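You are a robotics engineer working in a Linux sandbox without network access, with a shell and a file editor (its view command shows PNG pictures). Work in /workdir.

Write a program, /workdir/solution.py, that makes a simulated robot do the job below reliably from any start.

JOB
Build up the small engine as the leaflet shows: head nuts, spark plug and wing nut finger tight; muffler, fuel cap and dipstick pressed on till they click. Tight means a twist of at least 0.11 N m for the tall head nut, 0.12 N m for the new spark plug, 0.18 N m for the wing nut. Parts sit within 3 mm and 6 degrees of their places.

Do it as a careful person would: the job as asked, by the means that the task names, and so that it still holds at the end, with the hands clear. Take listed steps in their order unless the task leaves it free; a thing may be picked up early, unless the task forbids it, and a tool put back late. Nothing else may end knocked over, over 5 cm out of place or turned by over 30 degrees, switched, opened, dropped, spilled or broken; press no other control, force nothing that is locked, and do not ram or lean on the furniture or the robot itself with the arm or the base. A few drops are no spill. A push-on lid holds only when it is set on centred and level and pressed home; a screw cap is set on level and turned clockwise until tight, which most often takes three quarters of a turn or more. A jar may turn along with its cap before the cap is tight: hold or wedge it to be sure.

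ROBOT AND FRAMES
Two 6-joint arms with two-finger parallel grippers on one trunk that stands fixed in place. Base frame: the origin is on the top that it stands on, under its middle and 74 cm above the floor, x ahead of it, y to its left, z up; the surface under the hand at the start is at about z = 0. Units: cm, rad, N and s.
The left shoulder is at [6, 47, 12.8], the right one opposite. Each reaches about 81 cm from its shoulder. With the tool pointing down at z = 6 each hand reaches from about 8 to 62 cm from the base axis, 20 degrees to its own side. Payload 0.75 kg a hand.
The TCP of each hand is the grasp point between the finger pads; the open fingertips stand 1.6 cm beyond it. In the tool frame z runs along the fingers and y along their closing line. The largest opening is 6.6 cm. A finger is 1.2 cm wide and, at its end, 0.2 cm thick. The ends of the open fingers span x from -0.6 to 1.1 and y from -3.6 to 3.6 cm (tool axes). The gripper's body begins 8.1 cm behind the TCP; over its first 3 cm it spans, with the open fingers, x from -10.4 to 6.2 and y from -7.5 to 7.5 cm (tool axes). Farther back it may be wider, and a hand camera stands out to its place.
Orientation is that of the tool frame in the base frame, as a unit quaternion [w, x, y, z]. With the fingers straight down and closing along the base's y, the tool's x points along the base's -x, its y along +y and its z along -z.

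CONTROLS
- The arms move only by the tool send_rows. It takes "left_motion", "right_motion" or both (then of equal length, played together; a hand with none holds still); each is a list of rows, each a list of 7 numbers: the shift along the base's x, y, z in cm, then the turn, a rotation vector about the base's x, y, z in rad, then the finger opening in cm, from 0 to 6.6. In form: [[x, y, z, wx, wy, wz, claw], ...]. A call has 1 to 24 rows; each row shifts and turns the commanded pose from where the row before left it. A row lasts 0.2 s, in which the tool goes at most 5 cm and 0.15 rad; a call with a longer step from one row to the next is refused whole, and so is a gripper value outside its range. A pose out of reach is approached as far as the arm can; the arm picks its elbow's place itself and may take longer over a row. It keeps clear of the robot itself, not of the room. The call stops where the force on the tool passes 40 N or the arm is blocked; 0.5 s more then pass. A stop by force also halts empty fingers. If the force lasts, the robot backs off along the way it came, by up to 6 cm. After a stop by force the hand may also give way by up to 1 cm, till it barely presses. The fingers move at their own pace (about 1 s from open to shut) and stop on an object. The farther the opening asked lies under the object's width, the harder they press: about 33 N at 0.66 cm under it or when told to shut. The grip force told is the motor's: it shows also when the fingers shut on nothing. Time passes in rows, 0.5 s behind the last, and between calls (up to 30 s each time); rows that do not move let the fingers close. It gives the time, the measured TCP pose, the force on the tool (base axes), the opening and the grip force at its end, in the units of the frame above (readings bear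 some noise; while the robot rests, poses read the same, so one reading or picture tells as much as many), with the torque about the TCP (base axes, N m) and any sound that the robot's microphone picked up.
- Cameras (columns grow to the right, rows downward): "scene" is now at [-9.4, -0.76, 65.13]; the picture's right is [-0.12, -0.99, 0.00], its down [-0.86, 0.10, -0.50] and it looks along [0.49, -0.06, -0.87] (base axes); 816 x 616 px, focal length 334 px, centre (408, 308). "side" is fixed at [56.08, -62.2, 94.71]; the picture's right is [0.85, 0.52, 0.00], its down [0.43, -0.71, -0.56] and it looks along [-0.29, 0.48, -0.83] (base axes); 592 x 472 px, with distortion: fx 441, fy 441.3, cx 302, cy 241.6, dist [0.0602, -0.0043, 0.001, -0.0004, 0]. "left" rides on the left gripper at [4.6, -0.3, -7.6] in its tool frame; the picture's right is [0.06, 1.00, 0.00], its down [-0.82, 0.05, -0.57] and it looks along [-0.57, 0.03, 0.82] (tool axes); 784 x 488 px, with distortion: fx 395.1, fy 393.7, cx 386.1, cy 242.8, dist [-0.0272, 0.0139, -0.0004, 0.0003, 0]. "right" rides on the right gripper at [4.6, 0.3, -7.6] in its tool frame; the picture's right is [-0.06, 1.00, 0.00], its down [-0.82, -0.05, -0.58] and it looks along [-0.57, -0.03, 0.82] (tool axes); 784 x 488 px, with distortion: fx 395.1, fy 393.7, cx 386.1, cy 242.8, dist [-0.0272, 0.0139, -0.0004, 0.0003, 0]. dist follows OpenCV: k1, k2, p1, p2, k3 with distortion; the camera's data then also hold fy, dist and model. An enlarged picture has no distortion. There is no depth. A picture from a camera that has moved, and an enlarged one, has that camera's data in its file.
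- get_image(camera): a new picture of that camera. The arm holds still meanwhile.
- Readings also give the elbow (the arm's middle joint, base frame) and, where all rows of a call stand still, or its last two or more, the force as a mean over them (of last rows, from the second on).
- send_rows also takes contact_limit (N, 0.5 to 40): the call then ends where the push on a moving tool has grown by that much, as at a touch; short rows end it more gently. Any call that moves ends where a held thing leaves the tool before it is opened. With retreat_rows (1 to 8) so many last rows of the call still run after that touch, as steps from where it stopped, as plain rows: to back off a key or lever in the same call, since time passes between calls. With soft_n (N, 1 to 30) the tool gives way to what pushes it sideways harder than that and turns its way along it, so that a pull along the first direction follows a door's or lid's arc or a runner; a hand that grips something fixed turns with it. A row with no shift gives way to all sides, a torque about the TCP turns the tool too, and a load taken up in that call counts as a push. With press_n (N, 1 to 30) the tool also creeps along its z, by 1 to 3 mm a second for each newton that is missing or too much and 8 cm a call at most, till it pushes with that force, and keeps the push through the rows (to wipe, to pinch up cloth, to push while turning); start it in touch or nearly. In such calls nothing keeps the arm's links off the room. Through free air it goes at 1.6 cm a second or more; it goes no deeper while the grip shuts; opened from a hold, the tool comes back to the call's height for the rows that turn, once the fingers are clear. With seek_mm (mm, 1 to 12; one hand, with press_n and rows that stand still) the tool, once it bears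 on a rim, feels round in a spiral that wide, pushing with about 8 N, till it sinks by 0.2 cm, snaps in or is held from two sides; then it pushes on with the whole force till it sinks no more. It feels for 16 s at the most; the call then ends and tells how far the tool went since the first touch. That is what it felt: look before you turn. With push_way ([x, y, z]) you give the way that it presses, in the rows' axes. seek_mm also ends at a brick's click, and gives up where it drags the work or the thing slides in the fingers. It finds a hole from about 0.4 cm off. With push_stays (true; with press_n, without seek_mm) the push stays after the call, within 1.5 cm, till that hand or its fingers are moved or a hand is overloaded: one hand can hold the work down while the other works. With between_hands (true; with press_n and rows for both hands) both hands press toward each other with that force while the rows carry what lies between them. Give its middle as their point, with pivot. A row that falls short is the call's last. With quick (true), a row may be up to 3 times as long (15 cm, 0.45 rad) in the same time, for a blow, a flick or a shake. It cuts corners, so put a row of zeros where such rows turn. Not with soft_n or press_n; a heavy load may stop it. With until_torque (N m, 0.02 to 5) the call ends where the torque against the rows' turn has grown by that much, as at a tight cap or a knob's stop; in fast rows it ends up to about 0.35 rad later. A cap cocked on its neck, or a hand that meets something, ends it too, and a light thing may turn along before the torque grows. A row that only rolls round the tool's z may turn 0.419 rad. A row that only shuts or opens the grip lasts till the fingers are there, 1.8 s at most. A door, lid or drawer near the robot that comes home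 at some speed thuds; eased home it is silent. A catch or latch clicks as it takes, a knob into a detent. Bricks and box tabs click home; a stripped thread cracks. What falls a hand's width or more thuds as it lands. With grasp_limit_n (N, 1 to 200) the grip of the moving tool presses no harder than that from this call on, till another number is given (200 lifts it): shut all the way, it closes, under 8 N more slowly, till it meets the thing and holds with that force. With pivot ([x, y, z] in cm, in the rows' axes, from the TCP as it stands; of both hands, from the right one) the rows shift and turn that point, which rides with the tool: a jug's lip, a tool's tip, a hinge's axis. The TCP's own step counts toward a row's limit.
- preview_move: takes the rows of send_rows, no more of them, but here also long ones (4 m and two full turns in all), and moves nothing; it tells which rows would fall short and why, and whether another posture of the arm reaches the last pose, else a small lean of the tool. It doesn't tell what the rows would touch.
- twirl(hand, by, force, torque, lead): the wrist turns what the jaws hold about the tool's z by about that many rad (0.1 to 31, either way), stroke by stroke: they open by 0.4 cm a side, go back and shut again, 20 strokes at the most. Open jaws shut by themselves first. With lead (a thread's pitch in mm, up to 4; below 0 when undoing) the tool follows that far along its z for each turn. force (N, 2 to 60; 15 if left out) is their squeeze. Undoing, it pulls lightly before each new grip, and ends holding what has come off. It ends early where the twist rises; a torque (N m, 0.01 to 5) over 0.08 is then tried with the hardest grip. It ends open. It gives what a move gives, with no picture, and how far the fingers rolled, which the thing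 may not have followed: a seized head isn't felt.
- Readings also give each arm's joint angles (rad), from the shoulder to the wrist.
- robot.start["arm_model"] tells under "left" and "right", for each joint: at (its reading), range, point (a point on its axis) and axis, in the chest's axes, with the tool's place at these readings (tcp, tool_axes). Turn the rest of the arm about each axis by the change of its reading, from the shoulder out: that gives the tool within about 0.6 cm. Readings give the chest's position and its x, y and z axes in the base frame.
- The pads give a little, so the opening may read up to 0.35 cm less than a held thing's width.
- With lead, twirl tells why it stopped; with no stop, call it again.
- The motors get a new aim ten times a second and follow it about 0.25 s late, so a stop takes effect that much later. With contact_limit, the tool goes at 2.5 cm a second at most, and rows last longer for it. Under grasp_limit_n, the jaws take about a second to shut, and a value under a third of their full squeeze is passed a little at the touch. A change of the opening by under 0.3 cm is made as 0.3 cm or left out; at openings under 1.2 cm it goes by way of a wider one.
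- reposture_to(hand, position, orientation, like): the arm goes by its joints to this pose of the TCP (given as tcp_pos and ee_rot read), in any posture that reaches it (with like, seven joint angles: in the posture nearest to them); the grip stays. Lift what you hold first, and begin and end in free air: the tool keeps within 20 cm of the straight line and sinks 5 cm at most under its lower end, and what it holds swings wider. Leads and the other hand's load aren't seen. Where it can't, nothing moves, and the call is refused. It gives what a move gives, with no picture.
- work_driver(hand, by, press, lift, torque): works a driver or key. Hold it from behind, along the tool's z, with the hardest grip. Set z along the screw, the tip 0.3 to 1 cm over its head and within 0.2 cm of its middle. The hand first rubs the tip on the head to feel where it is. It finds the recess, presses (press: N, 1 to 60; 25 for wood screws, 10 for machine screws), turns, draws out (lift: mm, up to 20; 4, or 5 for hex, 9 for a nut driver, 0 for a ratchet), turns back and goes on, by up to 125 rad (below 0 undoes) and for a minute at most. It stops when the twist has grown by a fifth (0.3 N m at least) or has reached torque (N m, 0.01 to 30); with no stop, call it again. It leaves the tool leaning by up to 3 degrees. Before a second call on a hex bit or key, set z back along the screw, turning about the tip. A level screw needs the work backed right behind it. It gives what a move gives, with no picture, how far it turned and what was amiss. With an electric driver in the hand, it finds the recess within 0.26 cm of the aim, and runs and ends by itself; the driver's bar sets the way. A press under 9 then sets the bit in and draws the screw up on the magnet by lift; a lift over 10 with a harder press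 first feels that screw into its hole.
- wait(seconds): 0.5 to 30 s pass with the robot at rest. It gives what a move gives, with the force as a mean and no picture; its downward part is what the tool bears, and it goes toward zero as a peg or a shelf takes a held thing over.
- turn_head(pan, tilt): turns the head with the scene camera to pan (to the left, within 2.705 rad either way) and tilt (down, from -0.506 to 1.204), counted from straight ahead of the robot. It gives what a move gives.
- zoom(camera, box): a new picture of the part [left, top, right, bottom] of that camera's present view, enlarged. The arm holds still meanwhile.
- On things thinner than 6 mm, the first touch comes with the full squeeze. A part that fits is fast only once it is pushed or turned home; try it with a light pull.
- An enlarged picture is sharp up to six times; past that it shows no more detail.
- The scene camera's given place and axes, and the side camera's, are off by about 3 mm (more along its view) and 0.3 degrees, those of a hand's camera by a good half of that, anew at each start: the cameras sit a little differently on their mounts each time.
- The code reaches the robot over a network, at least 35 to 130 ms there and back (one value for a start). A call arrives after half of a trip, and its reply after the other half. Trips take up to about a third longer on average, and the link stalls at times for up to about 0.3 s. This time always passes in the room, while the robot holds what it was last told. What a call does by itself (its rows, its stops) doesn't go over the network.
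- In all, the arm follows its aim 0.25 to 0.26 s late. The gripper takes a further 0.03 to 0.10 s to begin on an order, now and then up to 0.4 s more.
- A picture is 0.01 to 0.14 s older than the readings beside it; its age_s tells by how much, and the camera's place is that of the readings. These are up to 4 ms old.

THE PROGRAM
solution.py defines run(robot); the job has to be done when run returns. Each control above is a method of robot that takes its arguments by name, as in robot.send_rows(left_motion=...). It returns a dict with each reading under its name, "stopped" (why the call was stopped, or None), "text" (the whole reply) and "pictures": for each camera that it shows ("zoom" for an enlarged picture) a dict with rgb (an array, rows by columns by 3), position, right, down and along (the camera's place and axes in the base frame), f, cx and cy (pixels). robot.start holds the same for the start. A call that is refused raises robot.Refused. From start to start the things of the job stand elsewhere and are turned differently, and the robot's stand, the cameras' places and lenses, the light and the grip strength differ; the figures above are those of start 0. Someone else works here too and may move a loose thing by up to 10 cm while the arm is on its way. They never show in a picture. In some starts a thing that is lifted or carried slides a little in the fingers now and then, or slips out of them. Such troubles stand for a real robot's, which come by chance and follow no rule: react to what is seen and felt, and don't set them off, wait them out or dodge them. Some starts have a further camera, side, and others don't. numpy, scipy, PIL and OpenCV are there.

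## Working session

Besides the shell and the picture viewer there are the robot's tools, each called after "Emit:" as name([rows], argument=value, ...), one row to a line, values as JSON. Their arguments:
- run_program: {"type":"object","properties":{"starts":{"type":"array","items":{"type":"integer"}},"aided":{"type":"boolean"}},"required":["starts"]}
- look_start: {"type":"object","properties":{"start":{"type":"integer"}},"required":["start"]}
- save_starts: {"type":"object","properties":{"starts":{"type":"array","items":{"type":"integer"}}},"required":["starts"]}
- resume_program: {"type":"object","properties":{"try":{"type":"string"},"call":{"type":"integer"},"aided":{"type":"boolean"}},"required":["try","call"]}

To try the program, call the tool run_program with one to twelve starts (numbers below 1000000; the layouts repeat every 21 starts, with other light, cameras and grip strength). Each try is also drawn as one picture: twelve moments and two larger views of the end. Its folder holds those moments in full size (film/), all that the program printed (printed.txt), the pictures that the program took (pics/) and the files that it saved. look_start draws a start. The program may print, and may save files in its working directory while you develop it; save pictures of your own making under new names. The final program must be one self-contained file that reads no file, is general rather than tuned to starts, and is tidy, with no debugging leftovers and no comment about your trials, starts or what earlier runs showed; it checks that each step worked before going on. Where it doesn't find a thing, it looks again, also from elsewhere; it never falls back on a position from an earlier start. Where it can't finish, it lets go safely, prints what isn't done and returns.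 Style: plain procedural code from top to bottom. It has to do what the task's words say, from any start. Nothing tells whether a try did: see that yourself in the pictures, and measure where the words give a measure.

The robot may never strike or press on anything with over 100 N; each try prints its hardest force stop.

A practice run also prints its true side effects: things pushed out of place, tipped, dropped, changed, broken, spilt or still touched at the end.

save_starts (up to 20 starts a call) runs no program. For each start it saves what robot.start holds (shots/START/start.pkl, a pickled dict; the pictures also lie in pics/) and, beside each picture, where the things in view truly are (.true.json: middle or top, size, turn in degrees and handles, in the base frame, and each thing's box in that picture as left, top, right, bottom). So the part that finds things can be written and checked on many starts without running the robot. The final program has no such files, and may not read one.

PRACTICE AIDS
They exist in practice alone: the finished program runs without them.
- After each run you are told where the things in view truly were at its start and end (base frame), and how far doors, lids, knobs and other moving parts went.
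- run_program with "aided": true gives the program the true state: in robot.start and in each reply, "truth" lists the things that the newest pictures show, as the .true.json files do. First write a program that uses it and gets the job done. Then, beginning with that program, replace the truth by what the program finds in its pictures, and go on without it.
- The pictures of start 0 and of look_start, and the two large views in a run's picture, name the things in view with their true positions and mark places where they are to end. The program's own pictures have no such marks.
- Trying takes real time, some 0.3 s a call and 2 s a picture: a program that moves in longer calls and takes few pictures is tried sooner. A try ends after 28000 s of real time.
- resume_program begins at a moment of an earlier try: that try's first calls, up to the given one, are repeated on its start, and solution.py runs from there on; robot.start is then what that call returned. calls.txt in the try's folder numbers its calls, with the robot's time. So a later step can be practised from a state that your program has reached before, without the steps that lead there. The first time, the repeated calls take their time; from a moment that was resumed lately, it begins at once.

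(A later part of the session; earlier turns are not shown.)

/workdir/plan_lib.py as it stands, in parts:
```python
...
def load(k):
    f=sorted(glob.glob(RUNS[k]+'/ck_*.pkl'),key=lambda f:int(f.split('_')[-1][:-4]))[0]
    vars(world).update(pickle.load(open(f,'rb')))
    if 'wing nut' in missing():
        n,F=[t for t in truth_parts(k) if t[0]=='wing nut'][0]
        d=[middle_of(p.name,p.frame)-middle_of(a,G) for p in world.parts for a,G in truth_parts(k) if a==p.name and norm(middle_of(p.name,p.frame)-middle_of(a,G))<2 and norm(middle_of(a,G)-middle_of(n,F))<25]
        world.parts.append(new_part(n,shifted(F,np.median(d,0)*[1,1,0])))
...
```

```bash
cd /workdir && cat src/h_motion.py
```

```text
# ---------------------------------------------------------------- keeping clear

JOINT_LOW = np.array([-2.9, -1.6, 0.42, -2.6, 0.22, -2.9])
JOINT_HIGH = np.array([2.9, 1.19, 3.02, 2.6, 2.14, 2.9])
END_STOPS = np.array([[-3.04, -1.8, 0.05, -3.04, 0.05, -3.04], [3.04, 1.215, 3.1, 3.04, 2.19, 3.04]])
REST_POSTURE = np.array([0, -0.75, 1.95, 0, 1.85, 0])
FAR = 5.0


def in_range(joints):
    return ((joints > JOINT_LOW) & (joints < JOINT_HIGH)).all(-1)


def room_around(centres, radii, obstacles):
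    """The least distance of each set of balls (sets, balls, 3) from the robot's posts and the obstacles."""
    x, y, z = np.moveaxis(centres, -1, 0)
    room, low, high = np.full(z.shape, FAR), centres.min((0, 1)), centres.max((0, 1))
    for (px, py), half, top in POSTS:
        if (low[:2] - half - FAR < (px, py)).all() and (high[:2] + half + FAR > (px, py)).all():
            dx, dy = np.abs(x - px), np.abs(y - py)
            room = np.minimum(room, np.maximum(np.max([dx, dy, (dx + dy) / np.sqrt(2)], 0) - half, z - top))
    for name, frame in obstacles:
        bulk = bulk_of(name)
        corners = box_corners(bulk, frame)
        first, last = corners.min(0), corners.max(0)
        if (first < high).all() and (last > low).all():
            near = (z < last[2]) & (x > first[0]) & (x < last[0]) & (y > first[1]) & (y < last[1])
            distance = distance_to(bulk, place(inverse(frame), centres[near]))
            room[near] = np.minimum(room[near], np.where(distance < bulk.margin - 1e-3, distance, FAR))
    return (room - radii).min(1)


def arm_room(hand, joints, opening, obstacles):
    """How far the hand and the forearm stay from the obstacles in each of some postures."""
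    elbow, wrist, tool = arm_links(hand, joints)
    balls = hand_balls(opening)
    forearm = wrist[:, None] + (elbow - wrist)[:, None] * np.linspace(0, 0.6, 6)[:, None]
    return np.minimum(room_around(place(tool, balls[:, :3]), balls[:, 3], obstacles), room_around(forearm, 3.5, obstacles) * 2)


def over_table(tools, opening):
    """The height of the hand's lowest point."""
    balls = hand_balls(opening)
    return (tools[..., 2, :3] @ balls[:, :3].T - balls[:, 3]).min(-1) + tools[..., 2, 3] + 0.05


def outer_points(name, frames):
    points = bulk_of(name).creases[:, :3]
    return place(frames, points[::1 + len(points) // 150])


def held_by(hand):
    return next((part for part in world.parts if part.hand == hand), None)


def path_room(hand, path):
    """How far the arm and its load stay from everything else in each of some postures."""
    part, tools = held_by(hand), forward(hand, path)
    opening, obstacles = world.arms[hand].opening if part is None else width_now(hand), things([part])
    rooms = [arm_room(hand, path, opening, obstacles), over_table(tools, opening) + 0.1]
    if part is not None:
        points = outer_points(part.name, tools @ part.in_hand)
        rooms += [room_around(points, 0.0, obstacles), points[..., 2].min(1) + 0.1]
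    return np.min(rooms, 0)


# ---------------------------------------------------------------- moving

def dead_band(hand, joints):
    """The middle and half width of the band by which each joint trails its aim, from weight and friction."""
    elbow, wrist, tool = arm_links(hand, joints)
    outward = np.array([np.cos(joints[0]), np.sin(joints[0]), 0])
    elbow, wrist, tip = (np.array([elbow, wrist, tool[:3, 3]]) - SHOULDER[hand]) @ outward
    shoulder_load, elbow_load = 0.081 * elbow + 0.084 * wrist + 0.03 * tip, 0.084 * wrist + 0.03 * tip - 0.114 * elbow
    return (1e-3 * np.array([0, -2.7 * shoulder_load, -3.2 * elbow_load, 0, -0.5, 0]),
            1e-3 * np.array([4.5, max(2.0 * abs(shoulder_load), 4), 2.1 * abs(elbow_load), 3.3, 1.5, 3.5]))


def aim_for(hand, joints, ways=0):
    """The aim that brings the arm to some true angles. One beyond an end stop would make the robot swing to another posture."""
    middle, half = dead_band(hand, joints)
    return np.clip(joints - joint_errors(hand) + middle + ways * half + world.arms[hand].bias, *END_STOPS)


def set_aim(hand, aim):
    """Sends the arm to an aim close by. Going by the joints leaves no doubt about where the aim is; rows serve otherwise."""
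    arm, target = world.arms[hand], shifted(forward(hand, aim), -stand_error(hand))
    try:
        reply = ask('reposture_to', hand=hand, position=target[:3, 3].tolist(), like=world.reading[hand + '_joint angles'],
                    orientation=np.roll(Rotation.from_matrix(target[:3, :3]).as_quat(), 1).tolist())
    except world.robot.Refused:
        reply = ask('send_rows', **{hand + '_motion': [row for row, _ in rows_through(hand, [aim], arm.opening)]})
    arm.aim = aim
    return not reply['stopped']


def retake(hand):
    """Sets the aim, which is unknown after a stop, to where the arm stands."""
    arm = world.arms[hand]
    arm.aim, arm.bias = joints_now(hand) - joint_errors(hand), np.zeros(6)
    set_aim(hand, aim_for(hand, joints_now(hand)))


def rows_through(hand, aims, opening):
    """Rows that lead the aim through these joint angles, each with the aim at its end."""
    rows, last = [], world.arms[hand].aim
    for aim in aims:
        step = difference(forward(hand, last), forward(hand, aim))
        count = int(max(norm(step[:3]) / 4.7, norm(step[3:]) / 0.143)) + 1
        ends = np.linspace(last, aim, count + 1)
        tools = forward(hand, ends)
        rows += [([*difference(a, b).tolist(), float(opening)], end) for a, b, end in zip(tools, tools[1:], ends[1:])]
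        last = aim
    return rows


def aims_along(hand, path):
    """The aims for a path of true joint angles, leading every joint by its friction."""
    anchor, ways, aims = joints_now(hand), np.zeros(6), []
    for joints in path:
        moving = np.abs(joints - anchor) > 7e-4
        ways, anchor = np.where(moving, np.sign(joints - anchor), ways), np.where(moving, joints, anchor)
        aims.append(aim_for(hand, joints, ways))
    return aims


def note_lag(hand, joints):
    """Learns by how much the arm fell short of a posture in free air."""
    arm, lag = world.arms[hand], np.clip(joints - joints_now(hand), -0.02, 0.02)
    arm.bias = np.clip(arm.bias + lag * np.clip(np.abs(lag) * 100, 0.3, 0.9), -0.03, 0.03)


def send(hand, rows, **limits):
    """Plays rows, each given with the aim at its end; tells if it got through."""
    for first in range(0, len(rows), 24):
        batch = rows[first:first + 24]
        reply = ask('send_rows', **{hand + '_motion': [row for row, _ in batch]}, **limits)
        world.arms[hand].aim = batch[-1][1]
        if reply['stopped'] or any('out of reach' in key for key in reply):
            retake(hand)
            return False
    return True


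def play(hand, path, free=True):
    """Moves through true joint angles, a row each; tells if it got through."""
    done = send(hand, rows_through(hand, aims_along(hand, path), world.arms[hand].opening))
    if done and free:
        note_lag(hand, path[-1])
    return done


def sunk(hand, depth):
    return backward(hand, shifted(tool_now(hand), -UP * depth))


def set_fingers(hand, opening, **limits):
    """Sets the fingers. The aim first gives up its lead, or the arm would creep on meanwhile."""
    arm, rest = world.arms[hand], aim_for(hand, sunk(hand, 0.08))
    rows = rows_through(hand, [rest], arm.opening)
    arm.opening = float(np.clip(opening, 0, 6.6))
    send(hand, rows + [([0.0] * 6 + [arm.opening], rest)] * 2, **limits)


def line(start, end, count):
    step = difference(start, end)
    return np.array([pose(start[:3, 3] + share * step[:3], turn(share * step[3:]) @ start[:3, :3])
                     for share in np.arange(1, count + 1) / count])


def glide(hand, target, pace=1.0, free=True):
    """Moves the tool along a straight line, by so many cm a row."""
    start = tool_now(hand)
    step = difference(start, target)
    path = backward(hand, line(start, target, int(max(norm(step[:3]), 15 * norm(step[3:])) / pace) + 1))
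    if np.abs(np.diff(np.vstack([joints_now(hand), path]), axis=0)).max() > 0.6:
        raise Trouble('the wrist is at its limit')
    return play(hand, path, free)


def settle(hand, target, tolerance=0.05, point=(0, 0, 0)):
    """Corrects the pose till a point of the tool is within tolerance of its place, or just clear of what lies under it."""
    arm, bias = world.arms[hand], world.arms[hand].bias
    if np.abs(backward(hand, target) - joints_now(hand)).max() > 0.1 and not glide(hand, target):
        raise Trouble('the arm was held up')
    for _ in range(7):
        now = tool_now(hand)
        miss = place(now, point) - place(target, point)
        if miss[2] > 0 and world.reading[hand + '_ft_force'][2] > 13:
            target, arm.bias = shifted(target, UP * (miss[2] + 0.03)), bias
        elif norm(miss) < tolerance and norm(difference(now, target)[3:]) < 0.012:
            break
        joints = backward(hand, target)
        if not set_aim(hand, aims_along(hand, [joints])[0]):
            retake(hand)
            raise Trouble('the arm was held up')
        note_lag(hand, joints)


def raised(hand, joints, height):
    """The posture with the hand that much higher. As far as the reach asks, the wrist is drawn in and the hand leans out."""
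    _, wrist, tool = arm_links(hand, joints)
    offset = wrist + UP * height - SHOULDER[hand]
    widest = np.sqrt(max(max(57.0, norm(wrist - SHOULDER[hand])) ** 2 - offset[2] ** 2, 1))
    outward, excess = unit(offset * [1, 1, 0]), max(norm(offset[:2]) - widest, 0)
    leaning = turned(tool, np.cross(outward, UP) * min(excess / HAND, 0.15) * (tool[2, 2] < -0.9), wrist)
    return np.clip(backward(hand, shifted(leaning, UP * height - outward * excess)), JOINT_LOW, JOINT_HIGH)


def rows_along(hand, corners):
    """Postures, a row each, along a path with corners; slow near its ends and corners."""
    path = []
    for start, end in zip(corners, corners[1:]):
        tools = forward(hand, np.linspace(start, end, 7))
        steps = np.array([difference(a, b) for a, b in zip(tools, tools[1:])])
        count = int(6 * max(norm(steps[:, :3], axis=1).max() / 3.6, norm(steps[:, 3:], axis=1).max() / 0.115)) + 2
        speeds = np.r_[0.5, np.ones(count - 2), 0.4]
        path += list(start + (np.cumsum(speeds) / speeds.sum())[:, None] * (end - start)) * bool(np.abs(end - start).max() > 1e-6)
    return np.array(path or corners[-1:])


def stops_near(hand, joints):
    """Postures by which the hand may leave a tight place."""
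    tool = forward(hand, joints)
    inward = unit(SHOULDER[hand] - tool[:3, 3]) * [5, 5, 0]
    back, drawn = backward(hand, np.array([backed(tool, 4), shifted(tool, inward + UP * 5)])).clip(JOINT_LOW, JOINT_HIGH)
    lifted = [raised(hand, base, height) for base in (joints, back, drawn) for height in (4, 9, 16, 26)]
    return [back, drawn] + lifted + [base + swing * np.eye(6)[0] for base in lifted[1::8] for swing in (-0.25, 0.25)]


def free_way(hand, start, goal):
    """The corners of the shortest way that keeps clear of everything."""
    stops = np.array([start, goal, REST_POSTURE, *stops_near(hand, start), *stops_near(hand, goal)])
    places, end_rooms = forward(hand, stops)[:, :3, 3], path_room(hand, stops[:2])
    lengths = 2 + np.maximum(norm(places - places[:, None], axis=-1) / 3.6, norm(stops - stops[:, None], axis=-1) / 0.115)
    safe = {}
    while True:
        before, route = dijkstra(lengths, indices=1, return_predecessors=True)[1], [0]
        while route[-1] != 1:
            route.append(before[route[-1]])
        legs = {tuple(sorted(leg)) for leg in zip(route, route[1:])}
        if legs <= set(safe):
            break
        for a, b in legs - set(safe):
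            path = np.linspace(stops[a], stops[b], int(2 * lengths[a, b]))
            room, from_ends = path_room(hand, path), norm(forward(hand, path)[:, None, :3, 3] - places[:2], axis=-1)
            wanted = np.minimum(end_rooms - 0.2 + 0.2 * from_ends, 1.8).min(1)
            safe[a, b] = (room > np.minimum(wanted - 0.3, 0.5)).all()
            lengths[a, b] = lengths[b, a] = lengths[a, b] + 20 * (wanted - room).clip(0).max() + 500 * (not safe[a, b])
    if not all(safe[leg] for leg in legs):
        raise Trouble('there is no free way')
    return stops[route]


def travel(hand, goal, opening=None):
    """Goes to a posture by a free way, and sets the fingers as soon as there is room for that."""
    arm, before = world.arms[hand], world.arms[hand].opening
    after = arm.opening = opening or before
    path = rows_along(hand, free_way(hand, joints_now(hand), goal))
    cramped = np.argmax(path_room(hand, path[:10]) > 0.4) if abs(after - before) > 0.3 else 0
    for leg, width in ((path[:cramped], before), (path[cramped:], after)):
        arm.opening = width
        if len(leg) and not play(hand, leg):
            raise Trouble('the arm was held up')


def park(hand, watching=False):
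    """Takes an arm out of the way, with its camera on the engine if it is to watch."""
    posture = REST_POSTURE + watching * np.array([heading(world.engine[:3, 3] - SHOULDER[hand]), 0, 0, 0, -0.5, 0])
    if np.abs(joints_now(hand) - posture).max() > 0.1:
        travel(hand, posture, 6.6)


def clears_base(hand, path, opening):
    """Whether the robot lets the hand come as near to the arm's own base as in these postures, with a little to spare."""
    tools = forward(hand, path)
    inward = (SHOULDER[hand] - tools[:, :3, 3]) * [1, 1, 0]
    if norm(inward, axis=1).min() > 30:
        return True
    closer = [aim_for(hand, joints) for joints in backward(hand, shifted(tools, 0.5 * unit(inward)))]
    tools = forward(hand, np.vstack([np.linspace(world.arms[hand].aim, raised(hand, closer[0], 20), 6), closer]))
    rows = [[*difference(a, b).tolist(), min(opening + 0.5, 6.6)] for a, b in zip(tools, tools[1:])]
    return 'fall short' not in ask('preview_move', **{hand + '_motion': rows})['text']
```

```bash
cd /workdir && cat src/d_robot_shape.py src/g_world.py; cat src/b_arm.py
```

```text
# ---------------------------------------------------------------- the hand's shape (tool frame)

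TIP = 1.6
FINGER_SECTIONS = [  # z, x from, x to, inner y, outer y, when shut
    (1.65, -0.55, 1.0, 0.0, 0.2), (-0.2, -1.0, 1.1, 0.05, 0.95), (-3.7, -2.0, 1.95, 0.4, 2.35),
    (-4.6, -2.3, 2.75, 0.45, 2.5), (-5.8, -2.6, 2.75, 0.45, 2.55), (-8.2, -2.0, 2.0, 0.45, 2.55)]
HAND_BLOCKS = [  # rail, motor, camera, bracket
    list(product((-2.0, 2.0), (-7.5, 7.5), (-8.0, -11.2))),
    list(product((-3.6, 2.9), (-2.4, 2.4), (-9.2, -21.0))),
    [(x, y, z) for x, z in ((5.0, -7.2), (6.2, -8.7), (4.8, -9.7), (2.0, -9.3), (2.0, -8.4)) for y in (-1.3, 1.3)],
    [(x, y, z) for x, z in ((-9.6, -9.9), (-10.6, -12.6), (-6.6, -14.2), (-3.4, -13.4), (-3.4, -11.4))
     for y in (-2.8, 2.8)]]


def hand_pieces(opening):
    """The corners of the convex pieces that the hand is made of."""
    rings = [[(x, y + opening / 2, z) for x in (x0, x1) for y in (y0, y1)] for z, x0, x1, y0, y1 in FINGER_SECTIONS]
    finger = [np.vstack(rings[:2]), np.vstack(rings[1:3]), np.vstack(rings[2:])]
    return [piece * [1, side, 1] for piece in finger for side in (-1, 1)] + [np.array(b) for b in HAND_BLOCKS]


def hull_planes(corners, margin):
    return np.unique(ConvexHull(corners).equations.round(6), axis=0) - [0, 0, 0, margin]


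def skin(corners, pitch):
    """Points all over a convex piece."""
    points = [corners]
    for triangle in corners[ConvexHull(corners).simplices]:
        count = int(np.ceil(norm(triangle - np.roll(triangle, 1, 0), axis=1).max() / pitch))
        points.append([(i, j, count - i - j) for i in range(count + 1) for j in range(count + 1 - i)] @ triangle / count)
    points = np.vstack(points)
    return np.vstack([corners, points[np.unique(np.round(points / pitch), axis=0, return_index=True)[1]]])


@lru_cache(None)
def shut_hand():
    """Balls (x, y, z, radius) that cover the shut hand, and the side to which each moves as it opens."""
    balls = []
    for piece, pitch, side in zip(hand_pieces(0), np.repeat([0.35, 0.6, 1.0, 2.2, 2.2], 2), [-1, 1] * 3 + [0] * 4):
        points = skin(piece, pitch)
        radii = np.interp(-points[:, 2], [0.5, 4], [0, 0.45]) if side else np.ones(len(points))
        balls.append(np.c_[points, radii, np.full(len(points), side)])
    return np.vstack(balls)


def hand_balls(opening):
    balls = shut_hand()
    return balls[:, :4] + np.outer(balls[:, 4], [0, opening / 2, 0, 0])


def link_corners(start, end, half):
    """A box round one of the arm's links."""
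    return place(along(end - start, start), list(product((-half, half), (-half, half), (-half, norm(end - start) + half))))


POSTS = [((0, 0), 2.6, 70), ((0, 0), 5.5, 5)] + \
    [(SHOULDER[hand][:2], half, top) for hand in HANDS for half, top in ((10.15, 0.85), (6.6, 17))]  # octagons
POST_CORNERS = [np.array([(*corner, z) for corner in polygon(1.083 * half + 0.3, 8, at, np.pi / 8) for z in (0, top)])
                for at, half, top in POSTS]


# ---------------------------------------------------------------- what is known of the robot and the room

class Trouble(Exception):
    """Something didn't go as planned."""


def ask(control, **arguments):
    reply = getattr(world.robot, control)(**arguments)
    if 'time_s' in reply:
        world.reading, world.clicked = reply, world.clicked or 'snap' in str(reply.get('heard'))
    return reply


def read_tool(hand):
    return pose(world.reading[hand + '_tcp_pos'], Rotation.from_quat(np.roll(world.reading[hand + '_ee_rot'], -1)).as_matrix())


def read_joints(hand, read):
    return backward(hand, shifted(read, stand_error(hand)))


def joints_now(hand):
    return read_joints(hand, read_tool(hand)) + joint_errors(hand)


def tool_now(hand):
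    return forward(hand, joints_now(hand))


def width_now(hand):
    return world.reading[hand + '_gripper_width']


def engine_pose(errors):
    return pose(errors[:3], about_z(errors[3]))


def camera_pose(camera, read, errors):
    """Where a camera truly is when its pose reads so."""
    errors = errors[FIRST_ERROR[camera]:]
    if camera in HANDS:
        mount = world.arms[camera].mount
        tool = forward(camera, read_joints(camera, read @ inverse(mount)) + errors[:6])
        read, errors = shifted(tool, errors[6:9] - stand_error(camera)) @ mount, errors[9:]
    return read @ pose(errors[:3], turn(errors[3:6]))


def sighting_misfit(sighting, errors):
    expected = inverse(camera_pose(sighting.camera, sighting.read, errors)) @ engine_pose(errors)
    change = inverse(sighting.seen) @ expected
    return sighting.weight @ np.r_[place(change, UP * DECK) - UP * DECK, turn_vector(change[:3, :3])]


def calibrate():
    """Finds the errors of the readings that best explain all sightings of the engine."""
    for _ in range(2):
        normal, pull = np.diag(ERROR_SPREADS ** -2), -world.errors / ERROR_SPREADS ** 2
        for sighting in world.sightings:
            first = FIRST_ERROR[sighting.camera]
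            used = np.r_[:4, first:first + (15 if sighting.camera in HANDS else 6)]
            misfit = sighting_misfit(sighting, world.errors)
            if sighting.rates is None or len(world.sightings) < 12:
                sighting.rates = np.array([(sighting_misfit(sighting, world.errors + 1e-5 * step) - misfit) / 1e-5
                                           for step in np.eye(len(pull))[used]])
            trust = 1 / (1 + sighting.settled * (misfit @ misfit) / 30)
            normal[np.ix_(used, used)] += trust * sighting.rates @ sighting.rates.T
            pull[used] -= trust * sighting.rates @ misfit
        world.errors = world.errors + np.linalg.solve(normal, pull)
    world.engine = engine_pose(world.errors)


def things(without=()):
    """The name and pose of everything that stands about or is held."""
    found = [('engine', world.engine), *world.furniture.items()]
    for part in world.parts:
        if part.frame is not None and not any(part is left_out for left_out in without):
            found.append((part.name, tool_now(part.hand) @ part.in_hand if part.hand else part.frame))
    return found


def lens_view(camera, frame):
    """What a camera would show from a pose, without the picture."""
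    return SimpleNamespace(**{**vars(world.lenses[camera]), 'frame': frame, 'hulls': [], 'things': []})


def hide_behind_robot(view, camera, postures):
    """Tells a view what of the robot stands in its way; of a camera's own arm, only the fingers do."""
    pieces = [(corners, 0.3) for corners in POST_CORNERS[1:]]
    for hand, joints in postures.items():
        elbow, wrist, tool = arm_links(hand, joints)
        corners = [place(tool, piece) for piece in hand_pieces(width_now(hand))]
        corners += [link_corners(elbow, wrist, 3.2), link_corners(SHOULDER[hand], elbow, 4.5)]
        pieces += [(piece, 0.12) for piece in corners[:6]] + [(piece, 0.3) for piece in corners[6:] if hand != camera]
    view.hulls = [hull_planes(corners, margin) for corners, margin in pieces if shows_in(view, corners)]
    return view


def look(camera, at=None, half=12.0):
    """A new view, enlarged round a point if one is given."""
    if at is None:
        picture = ask('get_image', camera=camera)['pictures'][camera]
    else:
        whole = lens_view(camera, tool_now(camera) @ world.arms[camera].mount if camera in HANDS else world.lenses[camera].frame)
        size = whole.size / np.clip(whole.size[1] / (2 * half * pixels_per_cm(whole, at)), 1.2, 6)
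        corner = np.clip(project(whole, at) - size / 2, 0, whole.size - size)
        picture = ask('zoom', camera=camera, box=[int(v) for v in (*corner, *(corner + size))])['pictures']['zoom']
    view = make_view(picture)
    view.camera, view.read = camera, view.frame
    view.frame = camera_pose(camera, view.read, world.errors)
    return hide_behind_robot(view, camera, {hand: joints_now(hand) for hand in HANDS})


def hide_behind(views, without=(), engine=True):
    """Tells the views which things may stand in the way of the one sought."""
    for view in views:
        view.things = [(bulk_of(name), frame) for name, frame in things(without)[not engine:]
                       if shows_in(view, box_corners(shape_of(name), frame))]
    return views


def fit_engine(view, reach):
    """The engine as a view shows it, if it does; it may be so far from where it is thought to be."""
    hide_behind([view], engine=False)
    free = freedom(place(world.engine, UP * DECK), [0.6 * reach] * 3, [reach * (0.025 if view.camera in HANDS else 0.008)] * 3)
    starts = [turned(world.engine, view.frame[:3, 2] * angle, free.pivot) for angle in np.arange(-int(reach / 2), int(reach / 2) + 1) * 0.04]
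    result = search(shape_of('engine'), starts, [view], free, reach) if reach > 0.5 else \
        fit(shape_of('engine'), world.engine, [view], free, [0.3, 0.2, 0.15, 0.1, 0.07, 0.05])
    return result if result.score > 0.38 and result.count > 120 else None


def sight_engine(view, reach=0.25):
    """Learns from a view of the engine, and gives the engine's pose as that view shows it."""
    result = fit_engine(view, reach)
    if result is None:
        return None
    spread = np.kron(np.eye(2), result.frame[:3, :3].T) @ result.free.twists
    doubt = spread @ np.linalg.inv(result.information - 0.999 * np.eye(6)) @ spread.T + np.diag([0.02] * 3 + [0.1 * DEG] * 3) ** 2
    seen = inverse(view.frame) @ result.frame
    world.sightings.append(SimpleNamespace(camera=view.camera, read=view.read, seen=seen, rates=None, settled=reach <= 0.5,
                                           weight=np.linalg.cholesky(np.linalg.inv(doubt)).T))
    calibrate()
    view.frame = camera_pose(view.camera, view.read, world.errors)
    return view.frame @ seen


# ---------------------------------------------------------------- the arms' geometry

HANDS = ('left', 'right')
SHOULDER = {'left': np.array([6.0, 47.0, 12.8]), 'right': np.array([6.0, -47.0, 12.8])}
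UPPER_ARM, ELBOW_BEND, FOREARM, HAND = np.hypot(30, 5.955), np.arctan2(5.955, 30), 30.0, 19.97

world = SimpleNamespace()  # all that is known of the robot and the room
FIRST_ERROR = {'scene': 4, 'left': 10, 'right': 25}  # where each one's errors begin in world.errors
ERROR_SPREADS = np.r_[1e3, 1e3, 0.1, 1.0,  # the engine's place and turn
                      0.3, 0.3, 0.5, [0.3 * DEG] * 3,  # the scene camera
                      ([0.02, 0.01, 0.012, 0.06, 0.04, 0.05] + [0.7, 0.7, 0.15] + [0.15] * 3 + [0.2 * DEG] * 3) * 2]  # each arm's joints, stand and camera


def joint_errors(hand):
    return world.errors[FIRST_ERROR[hand]:][:6]


def stand_error(hand):
    return world.errors[FIRST_ERROR[hand]:][6:9]


def other(hand):
    return HANDS[hand == 'left']


def spins(axis, angles):
    """Rotations about the y (1) or z (2) axis for an array of angles."""
    a, b = (axis + 1) % 3, (axis + 2) % 3
    result = np.zeros(np.shape(angles) + (3, 3))
    result[..., axis, axis] = 1
    result[..., a, a] = result[..., b, b] = np.cos(angles)
    result[..., b, a], result[..., a, b] = np.sin(angles), -np.sin(angles)
    return result


def arm_links(hand, joints):
    """The elbow, the wrist and the tool's pose for one or many sets of joint angles."""
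    q = np.moveaxis(np.asarray(joints, float), -1, 0)
    waist = spins(2, q[0])
    elbow = SHOULDER[hand] + stand_error(hand) + (waist @ spins(1, q[1] + ELBOW_BEND))[..., 2] * UPPER_ARM
    forearm = waist @ spins(1, q[1] + q[2])
    wrist = elbow + forearm[..., 2] * FOREARM
    rotation = forearm @ spins(2, q[3]) @ spins(1, q[4]) @ spins(2, q[5])
    return elbow, wrist, pose(wrist + rotation[..., 2] * HAND, rotation)


def forward(hand, joints):
    return arm_links(hand, joints)[2]


def backward(hand, tool):
    """The joint angles for one or many poses of the tool; a pose too far off gives a straight elbow."""
    x, y, z = np.moveaxis(tool[..., :3, 3] - tool[..., :3, 2] * HAND - SHOULDER[hand] - stand_error(hand), -1, 0)
    bend = np.arccos(np.clip((x * x + y * y + z * z - UPPER_ARM ** 2 - FOREARM ** 2) / (2 * UPPER_ARM * FOREARM), -1, 1))
    waist = np.arctan2(y, x)
    lift = np.arctan2(np.hypot(x, y), z) - np.arctan2(FOREARM * np.sin(bend), UPPER_ARM + FOREARM * np.cos(bend))
    rest = (spins(2, waist) @ spins(1, lift + bend)).swapaxes(-1, -2) @ tool[..., :3, :3]
    return np.stack([waist, lift - ELBOW_BEND, bend + ELBOW_BEND, np.arctan2(rest[..., 1, 2], rest[..., 0, 2]),
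                     np.arccos(rest[..., 2, 2].clip(-1, 1)), np.arctan2(rest[..., 2, 1], -rest[..., 2, 0])], -1)
```

```bash
cd /workdir && cat src/i_grasps.py; ./lg 044_start3 467 529 | cut -c1-220 | grep -av "^\[529.*\(TROUBLE\|FAILED\|STEP\)" | tail -22; cat rawlog.py
```

```text
# ---------------------------------------------------------------- choosing grasps

SPINS = pose(rotation=spins(2, np.arange(24) * 15 * DEG))
LEANS = np.arange(-180, 180, 7.5) * DEG
TOO_TIGHT = 1.5


def gripping(hold, lean=0.0, flip=0):
    """The tool's pose in the part's frame for a grip, leaning from the part's axis."""
    square = turn(np.cross((0, 1, 0), hold.closing) * 90 * DEG)
    return backed(pose(hold.at, square @ about_z(np.pi * flip) @ about_y(np.pi - lean)), hold.depth)


@lru_cache(None)
def grasps_of(name):
    """The ways to hold a part, each with the tool's pose in the part's frame."""
    grasps, edges = [], shape_of(name).creases[:, :3]
    edges = edges[distance_to(shape_of(name), edges) < shape_of(name).step]
    for hold in KINDS[name].grips:
        hulls = [hull_planes(piece, 0) for piece in hand_pieces(hold.width)]
        endwise = hold.closing is UP
        leans = LEANS[::12] if endwise and KINDS[name].folds != 2 else LEANS
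        for lean, flip in product(leans, range(1 + (endwise or hold.at[:2].any()))):
            tool = gripping(hold, lean, flip)
            points = place(inverse(tool), edges)
            if all((points @ planes[:, :3].T + planes[:, 3]).max(1).min() > -0.13 for planes in hulls):
                grasps.append(SimpleNamespace(**vars(hold), tool=tool))
    return grasps


def alike(name, frame, any_spin=False):
    """The poses of a part that come to the same thing."""
    folds = KINDS[name].folds
    return frame @ SPINS[::24 if folds == 1 else 12 if folds == 2 and not any_spin else 1]


def posture_cost(joints):
    """Grows where the arm is stretched, folded, twisted or near a limit."""
    q = np.moveaxis(joints, -1, 0)
    cost = 8 * (0.8 - q[2]).clip(0) ** 2 + 4 * (q[2] - 2.6).clip(0) ** 2 + 3 * (0.7 - q[4]).clip(0) ** 2 + \
        0.12 * q[3] ** 2 + 0.03 * q[5] ** 2 + 10 * (np.abs(q[5]) - 2.7).clip(0) ** 2
    return np.where(in_range(joints), cost, np.inf)


def visit_costs(hand, tools):
    """The cost of the postures for each series of poses (series, poses, 4, 4), and those postures."""
    joints = backward(hand, tools)
    smooth = np.abs(np.diff(joints, axis=1)).max((1, 2), initial=0) < 1.0
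    from_base = norm(place(tools, [(0, 3.2, -4), (0, -3.2, -4)]) - SHOULDER[hand] * [1, 1, 0], axis=-1).min(-1)
    return np.where(smooth, (posture_cost(joints) + 0.8 * (16.5 - from_base).clip(0)).max(1), np.inf), joints


def room_cost(hand, costs, joints, openings, obstacles):
    """What the tight places add to some costs; from TOO_TIGHT on, the hand would touch something."""
    added, possible = np.full(len(costs), np.inf), np.isfinite(costs)
    if possible.any():
        rooms = [arm_room(hand, joints[possible].reshape(-1, 6), opening, obstacles) for opening in openings]
        room = np.reshape(rooms, (len(openings), possible.sum(), -1)).min((0, 2))
        added[possible] = 0.3 / (room.clip(0) + 0.15) - 10 * room.clip(max=0)
    return added


def with_room(hand, options, openings, obstacles):
    added = room_cost(hand, options.costs, options.joints, openings, obstacles)
    return np.where(added < TOO_TIGHT, options.costs + added, np.inf)


def open_width(grasp):
    return min(grasp.width + (0.4 if grasp.sink else 0.9), 6.6)


def goals_on_engine(name, seat):
    """The poses at which a part may be let go over its seat, with their costs and the height of the way down."""
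    kind = KINDS[name]
    frames = [alike(name, shifted(world.engine @ seat, UP * height), True) for height in kind.let_go]
    heights = np.repeat(kind.let_go, len(frames[0]))
    return SimpleNamespace(frames=np.vstack(frames), costs=np.abs(heights - heights[0]), rises=kind.entry + 1.5 - heights, heights=heights,
                           dearest=DEAR)


def lift_of(part):
    """How far a part has to go straight up to come free."""
    foot = part.frame[:3, 3]
    if part.seated:
        return 1.5 + max(part.seat[2, 3] + KINDS[part.name].entry - foot[2], 0)
    if 'rack' in world.furniture and distance_to(bulk_of('rack'), place(inverse(world.furniture['rack']), foot + UP * 0.5)) < 0:
        return 1.2 + RACK_TOP - foot[2]
    return 1.1 if part.frame[2, 3] < STAND_TOP - 0.4 or tilt(part.frame) > 0.5 else 1.5


def pick_frames(part):
    """The frames of a part that a grasp may be applied to; of a roundish one that lies, the first is rolled level."""
    x, y, z = part.frame[2, :3]
    level = wrapped(np.arctan2(-x, y), np.pi) * (abs(z) < 0.8 and KINDS[part.name].folds != 2)
    return alike(part.name, part.frame @ pose(rotation=about_z(level)))


def pick_options(part, hand, hold, tools):
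    """Rates some poses of the tool for a pick; each is first raised as far as the table asks."""
    index = np.nonzero((tools[:, 2, 2] < -0.4) & (np.abs(tools[:, 2, 1]) < 0.45))[0]
    rises = (-over_table(tools[index], open_width(hold))).clip(0)
    tools = shifted(tools[index], rises[:, None] * UP)
    costs, joints = visit_costs(hand, np.stack([backed(tools, 5.5), backed(tools, 2), tools, shifted(tools, UP * lift_of(part))], 1))
    costs += hold.cost + 1.5 * (tools[:, 2, 2] + 1) + 6 * tools[:, 2, 1] ** 2
    costs += np.where(hold.depth - rises * tools[:, 2, 2] < TIP - 0.08, 1.5 * rises, np.inf)
    for tried in world.tried:
        unlike = norm(tools[:, :3, 2] - tried[:3, 2], axis=1) + norm(np.cross(tools[:, :3, 1], tried[:3, 1]), axis=1)
        costs += 0.8 * (unlike < 0.3) * (norm(tools[:, :3, 3] - tried[:3, 3], axis=1) < 3)
    return SimpleNamespace(tools=tools, costs=costs, joints=joints, index=index)


def put_options(goals, hand, grip, opening):
    tools = goals.frames @ grip
    index = np.nonzero((tools[:, 2, 2] < 0.15) & (np.abs(tools[:, 2, 1]) < 0.5))[0]
    tools, rises = tools[index], goals.rises[index, None] * UP
    costs, joints = visit_costs(hand, np.stack([shifted(tools, rises), shifted(tools, rises / 2), tools, backed(tools, 2.5)], 1))
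    costs += goals.costs[index] + 1.5 * (tools[:, 2, 2] + 1) + np.where(over_table(tools, opening) > -0.3, 0, np.inf)
    return SimpleNamespace(tools=tools, costs=costs, joints=joints, index=index)


def odd_grasps(part):
    """Grasps a little askew that get at a part in a tight place, found by trial and error."""
    random, obstacles, frames, grasps = np.random.default_rng(len(world.tried)), things([part]), pick_frames(part), []
    for hand, hold in product(HANDS, KINDS[part.name].grips):
        square = np.array([grasp.tool for grasp in grasps_of(part.name) if grasp.at is hold.at])
        spin, choice = np.mgrid[:len(frames), :len(square)].reshape(2, -1)
        askew, best = np.zeros((len(spin), 3)), []
        for scatter in (0.8, 0.5, 0.3, 0.15):
            askew = (askew + random.normal(0, scatter, askew.shape)).clip(-1, 1)
            bent = pose(UP * hold.depth, Rotation.from_rotvec(askew * [0.2, 0.1, 0.4]).as_matrix())
            tools = square[choice] @ backed(bent, hold.depth)
            picks = pick_options(part, hand, hold, frames[spin] @ tools)
            costs = picks.costs + room_cost(hand, picks.costs, picks.joints, [open_width(hold)], obstacles)
            order = np.argsort(costs + 0.4 * askew[picks.index, 2] ** 2)[:min(12, np.isfinite(costs).sum())]
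            best = picks.index[order].repeat(10)
            if not len(best):
                break
            spin, choice, askew = spin[best], choice[best], askew[best]
        grasps += [SimpleNamespace(**{**vars(hold), 'cost': hold.cost + 0.8 * bend ** 2}, tool=tools[k])
                   for k, bend in zip(best[:30:10], askew[:30:10, 2])]
    return grasps


def plan_move(part, goals, more_grasps=()):
    """The best grasp to take a part from where it is to one of some goals."""
    obstacles, frames, options = things([part]), pick_frames(part), []
    for hand, grasp in product(HANDS, [*grasps_of(part.name), *more_grasps]):
        picks = pick_options(part, hand, grasp, frames @ grasp.tool)
        if np.isfinite(picks.costs).any() and grasp.cost < goals.dearest:
            puts = put_options(goals, hand, grasp.tool, open_width(grasp))
            options.append((picks.costs.min() + puts.costs.min(initial=np.inf), hand, grasp, picks, puts))
    best = SimpleNamespace(cost=np.inf)
    for bound, hand, grasp, picks, puts in sorted(options, key=lambda option: option[0]):
        if bound + 0.3 >= best.cost:
            break
        pick_costs = with_room(hand, picks, [open_width(grasp)], obstacles)
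        if pick_costs.min() + puts.costs.min() < best.cost:
            put_costs = with_room(hand, puts, [grasp.width, min(grasp.width + KINDS[part.name].spread, 6.6)], obstacles)
            while pick_costs.min() + put_costs.min() < best.cost and not clears_base(hand, picks.joints[pick_costs.argmin()], open_width(grasp)):
                pick_costs[pick_costs.argmin()] = np.inf
            if pick_costs.min() + put_costs.min() < best.cost:
                best = SimpleNamespace(cost=pick_costs.min() + put_costs.min(), hand=hand, grasp=grasp,
                                       pick=picks.tools[pick_costs.argmin()], put=puts.tools[put_costs.argmin()],
                                       goal=puts.index[put_costs.argmin()])
    return best


def resting_pose(name, spot, yaw, lean, spin):
    """A part on the table with its middle over a spot, its top leaning by so many degrees towards yaw."""
    shape, rotation = shape_of(name), about_z(yaw) @ about_y(lean * DEG) @ about_z((90 + spin) * DEG)
    low = (shape.creases[:, :3] @ rotation[2]).min()
    return pose((*(spot - (rotation @ shape.middle)[:2]), -low), rotation)


def free_spots(part):
    """For each arm a roomy spot in easy reach, and one between the arms."""
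    spots = np.mgrid[10:46:1.5, -48:48.1:1.5].reshape(2, -1).T
    around = np.vstack([polygon(radius, 12) for radius in (0.1, 2.5, 5)])
    balls = np.dstack([spots[:, None] + around, np.ones((len(spots), len(around)))])
    obstacles = things([part])
    room = np.minimum(room_around(balls, 0.0, obstacles), room_around(balls + UP * 8, 0.0, obstacles))
    reach = np.array([norm(spots - SHOULDER[hand][:2], axis=1) for hand in HANDS])
    merits = [room.clip(max=3) - 0.01 * (reach[k] - 38) ** 2 - 0.03 * norm(spots - part.frame[:2, 3], axis=1) for k in (0, 1)]
    return [spots[merit.argmax()] for merit in merits + [room.clip(max=3) - 0.01 * (reach.max(0) - 38) ** 2]]


def turning_poses(name, spot):
    """Goals for a flat part that lies upside down, with their costs: tipped so that it falls on its foot, or else just moved."""
    tipped = [(shifted(resting_pose(name, spot, yaw * DEG, 52, spin), UP * height), 0.3 * height)
              for yaw, spin, height in product(range(0, 360, 30), (-90, 90), (0.5, 2.0, 3.5))]
    return tipped + [(frame, 6) for frame in alike(name, shifted(resting_pose(name, spot, 0, *UPSIDE_DOWN), UP * 0.1))]


def goals_on_table(part, goals):
    """Poses on the table from which the part could well be taken to its goals."""
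    frames, costs, kind = [], [], KINDS[part.name]
    for spot, (lean, spin) in product(free_spots(part), kind.rests):
        yaw = heading(SHOULDER[HANDS[int(spot[1] < 0)]][:2] - spot)
        for swing in [0] if lean == 0 and kind.folds != 1 else [0, -50, 50] if lean else range(0, 360, 60):
            frame = resting_pose(part.name, spot, yaw + swing * DEG, lean, spin)
            if room_around(outer_points(part.name, frame[None]), 0.0, things([part]))[0] > 1:
                stand_in = SimpleNamespace(**{**vars(part), 'frame': frame})
                real, part.frame = part.frame, None
                cost = plan_move(stand_in, goals).cost
                part.frame = real
                options = [(option, 0) for option in alike(part.name, shifted(frame, UP * 0.1), lean == 0)]
                if kind.rests == [UPRIGHT] and tilt(real) > 2:
                    options = turning_poses(part.name, spot)
                frames += [option for option, _ in options]
                costs += [cost + extra for _, extra in options]
    return SimpleNamespace(frames=np.reshape(frames, (-1, 4, 4)), costs=np.array(costs), rises=np.full(len(costs), 3.0),
                           dearest=np.inf)
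[469|570s] part head nut 0.70 n 190 off [0.05 -0.27 -0.04] [0.3 -0.3 0.5]
[478|578s] part head nut 0.60 n 385 off [-0. -0.24 -0.18] [1. -1.2 0.5]
[483|581s] part head nut 0.62 n 586 off [-0.02 -0.27 -0.09] [0.5 -0.4 0.7]
[488|587s] fingers (0,) w=1.42 g=33.1 F=[11.5, 10.1, 1.1] M=[-0.13, 0.11, 0.01]
[490|588s] held head nut 0.55 (0.55/0.67) n 140 off [-0.1 0.02 0.04] [0. -2.4 0.2] w=1.42
[496|599s] held head nut 0.55 (0.44/0.57) n 455 off [0.09 -0.13 -0.05] [-0. 0.4 0.9] w=1.41
[501|602s] held head nut 0.54 (0.54/0.54) n 453 off [-0.05 0.01 0.01] [0. -0.6 -0.3] w=1.41
[504|606s] over seat [0.02 0.02 0.78] w=1.41 g=33.0 F=[0.9, 0.9, 5.7] M=[-0.4, 0.12, -0.13]
[504|606s] over seat [0.02 0.02 0.78] w=1.41 g=33.0 F=[0.9, 0.9, 5.7] M=[-0.4, 0.12, -0.13]
[505|608s] fingers (2.51,) w=2.51 g=0.1 F=[-2.7, -1.3, -2.3] M=[0.12, -0.07, -0.07]
[509|609s] seated head nut 0.79 0.54 n 588 at [-0.04 -0.01 0.79] tilt 0.7
[509|609s] == checkpoint done head nut
[509|609s] STEP head nut
[509|609s] plan head nut at [17.4 -39.4 1.1] inf
[512|609s] plan head nut at [17.4 -39.4 1.1] 5.28 right lean 134 [0. 0. 1.9] [0.6 0.2 2.4 0. 1.4 0.2] [1.4 0.5 1.8 0.6 0.3 1.7]
[516|624s] part head nut 0.62 n 194 off [-0.13 -0.02 -0.03] [-0.1 0.6 -0.1]
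[518|626s] part head nut 0.56 n 375 off [-0.11 0.04 -0.07] [0.1 0.1 -1.2]
[520|627s] part head nut 0.47 n 534 off [-0.11 0.04 -0.07] [0.1 0.1 -1.1]
[524|632s] fingers (0,) w=1.66 g=32.8 F=[-2.9, 0.0, 7.5] M=[0.12, -0.76, 0.02]
[526|633s] held head nut 0.62 (0.19/0.62) n 147 off [0.53 0.39 -0.49] [13. 9.5 -16.7] w=1.66
[528|639s] ! send_rows right hand out of reach, approached as far as the arm can=row 21 (row 21: the arm would meet the robot's body; short by 0.4 cm 
[529|645s] real 1226 cpu 404
import pickle,sys,numpy as np
np.set_printoptions(precision=2,suppress=True,linewidth=200)
L=pickle.load(open(f'/workdir/runs/{sys.argv[1]}/log.pkl','rb')); a,b=int(sys.argv[2]),int(sys.argv[3]); h=sys.argv[4]
for n,name,k,r in L:
    if a<=n<=b and h+'_tcp_pos' in r:
        m=k.get(h+'_motion'); s=np.array(m)[:,:3].sum(0) if m else ''
        print(n,name[:6],len(m) if m else '',s,'->',r[h+'_tcp_pos'],'q',r[h+'_joint angles'],'F',r[h+'_ft_force'],r[h+'_wrist_torque'],(r['stopped'] or '')[:60],[x for x in r if 'reach' in x or 'hear' in x])
```

```bash
cd /workdir && python3 rawlog.py 044_start3 524 529 right | cut -c1-330; ./lg 044_start3 | grep -a "lid\|survey" | cut -c1-260 | head; python3 - <<'E'
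import pickle
L=pickle.load(open('/workdir/runs/044_start3/log.pkl','rb'))
for n,name,k,r in L:
    if n==528: print(r['text'][:900])
E
ls runs/044_start3/ runs/044_start3/film
```

```text
524 send_r 3 [ 0.07  0.05 -0.12] -> [15.72, -37.46, 1.53] q [0.62, 0.188, 0.0, 2.395, 0.11, 1.335, 0.257] F [-2.9, 0.0, 7.5] [0.12, -0.76, 0.02]  []
525 send_r 3 [0.14 0.12 1.3 ] -> [15.56, -37.56, 2.49] q [0.62, 0.155, 0.0, 2.395, 0.11, 1.374, 0.257] F [0.0, -0.1, -6.6] [0.04, -0.2, 0.04]  []
527 send_r 24 [ 4.42 20.64  1.77] -> [20.21, -17.23, 4.23] q [1.183, 0.168, 0.0, 2.023, -0.108, 1.075, -1.386] F [-2.3, -7.8, -0.1] [-0.04, 0.1, -0.15]  []
528 send_r 21 [-8.98 24.16  0.23] -> [12.12, 6.82, 4.15] q [1.503, 0.438, 0.0, 1.731, -0.332, 0.389, -3.046] F [0.8, -6.5, 1.9] [-0.15, -0.05, -0.1]  ['right hand out of reach, approached as far as the arm can']
529 repost   -> [12.08, 6.84, 4.16] q [1.504, 0.438, 0.0, 1.731, -0.333, 0.391, -3.037] F [0.6, -1.0, -0.8] [0.14, -0.01, 0.09]  []
[89|127s] survey: head[7 23] gasket[41 28] muffler[42 40] strainer[30 28] dipstick[46 -36] spark plug[46 -32] pan[29 -36] lid[19 -17] element[53 -2] e
[89|127s] == checkpoint survey
[199|239s] survey: dipstick[46 -36] spark plug[46 -32] head[7 23] muffler[42 40] gasket[41 28] strainer[30 28] pan[29 -36] lid[19 -17] element[53 -2] 
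[199|239s] == checkpoint survey
[529|645s] TROUBLE there is no free way ['part_for:43', '<lambda>:48', 'survey:213', 'park:273', 'travel:261', 'free_way:253']
[529|645s] TROUBLE there is no free way ['part_for:43', '<lambda>:48', 'survey:213', 'park:273', 'travel:261', 'free_way:253']
[529|645s] TROUBLE there is no free way ['part_for:43', '<lambda>:48', 'survey:213', 'park:273', 'travel:261', 'free_way:253']
[529|645s] TROUBLE there is no free way ['part_for:43', '<lambda>:48', 'survey:213', 'park:273', 'travel:261', 'free_way:253']
[529|645s] TROUBLE there is no free way ['part_for:43', '<lambda>:48', 'survey:213', 'park:273', 'travel:261', 'free_way:253']
[529|645s] TROUBLE there is no free way ['part_for:43', '<lambda>:48', 'survey:213', 'park:273', 'travel:261', 'free_way:253']
time_s: 643.9
left_tcp_pos: [19.19, 47.06, 30.3]
left_ee_rot: [0.042, -0.024, 0.999, 0.001]
left_ft_force: [0.5, -0.3, -0.3]
left_wrist_torque: [0.0, -0.03, -0.01]
left_gripper_width: 6.59
left_grasp_force: 0.0
left_joint angles: [0.0, -0.754, 0.0, 1.934, -0.003, 1.88, 0.045]
left_elbow: [-10.2, 46.99, 38.69]
right_tcp_pos: [12.12, 6.82, 4.15]
right_ee_rot: [-0.131, 0.638, 0.709, 0.271]
right_ft_force: [0.8, -6.5, 1.9]
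right_wrist_torque: [-0.15, -0.05, -0.1]
right_gripper_width: 1.57
right_grasp_force: 32.9
right_joint angles: [1.503, 0.438, 0.0, 1.731, -0.332, 0.389, -3.046]
right_elbow: [7.21, -28.89, 37.41]
right hand out of reach, approached as far as the arm can: row 21 (row 21: the arm would meet the robot's body; short by 0.4 cm and 0.017 rad)
right joints allow a turn about the tool's z of: [0.698, 0.0]
chest position: [-0.01, -0.02, 12.79]
chest axes: [[1.0, 0.0, 0.0], [0.0, 1.
runs/044_start3/:
calls.txt
ck_129.pkl
ck_199.pkl
ck_243.pkl
ck_286.pkl
ck_320.pkl
ck_358.pkl
ck_404.pkl
ck_449.pkl
ck_509.pkl
ck_89.pkl
film
film.png
log.pkl
log.txt
ov
pics
printed.txt
solution.py
views

runs/044_start3/film:
00_0s.png
01_13s.png
02_60s.png
03_93s.png
04_121s.png
05_172s.png
06_198s.png
07_282s.png
08_351s.png
09_437s.png
10_596s.png
11_645s.png
```

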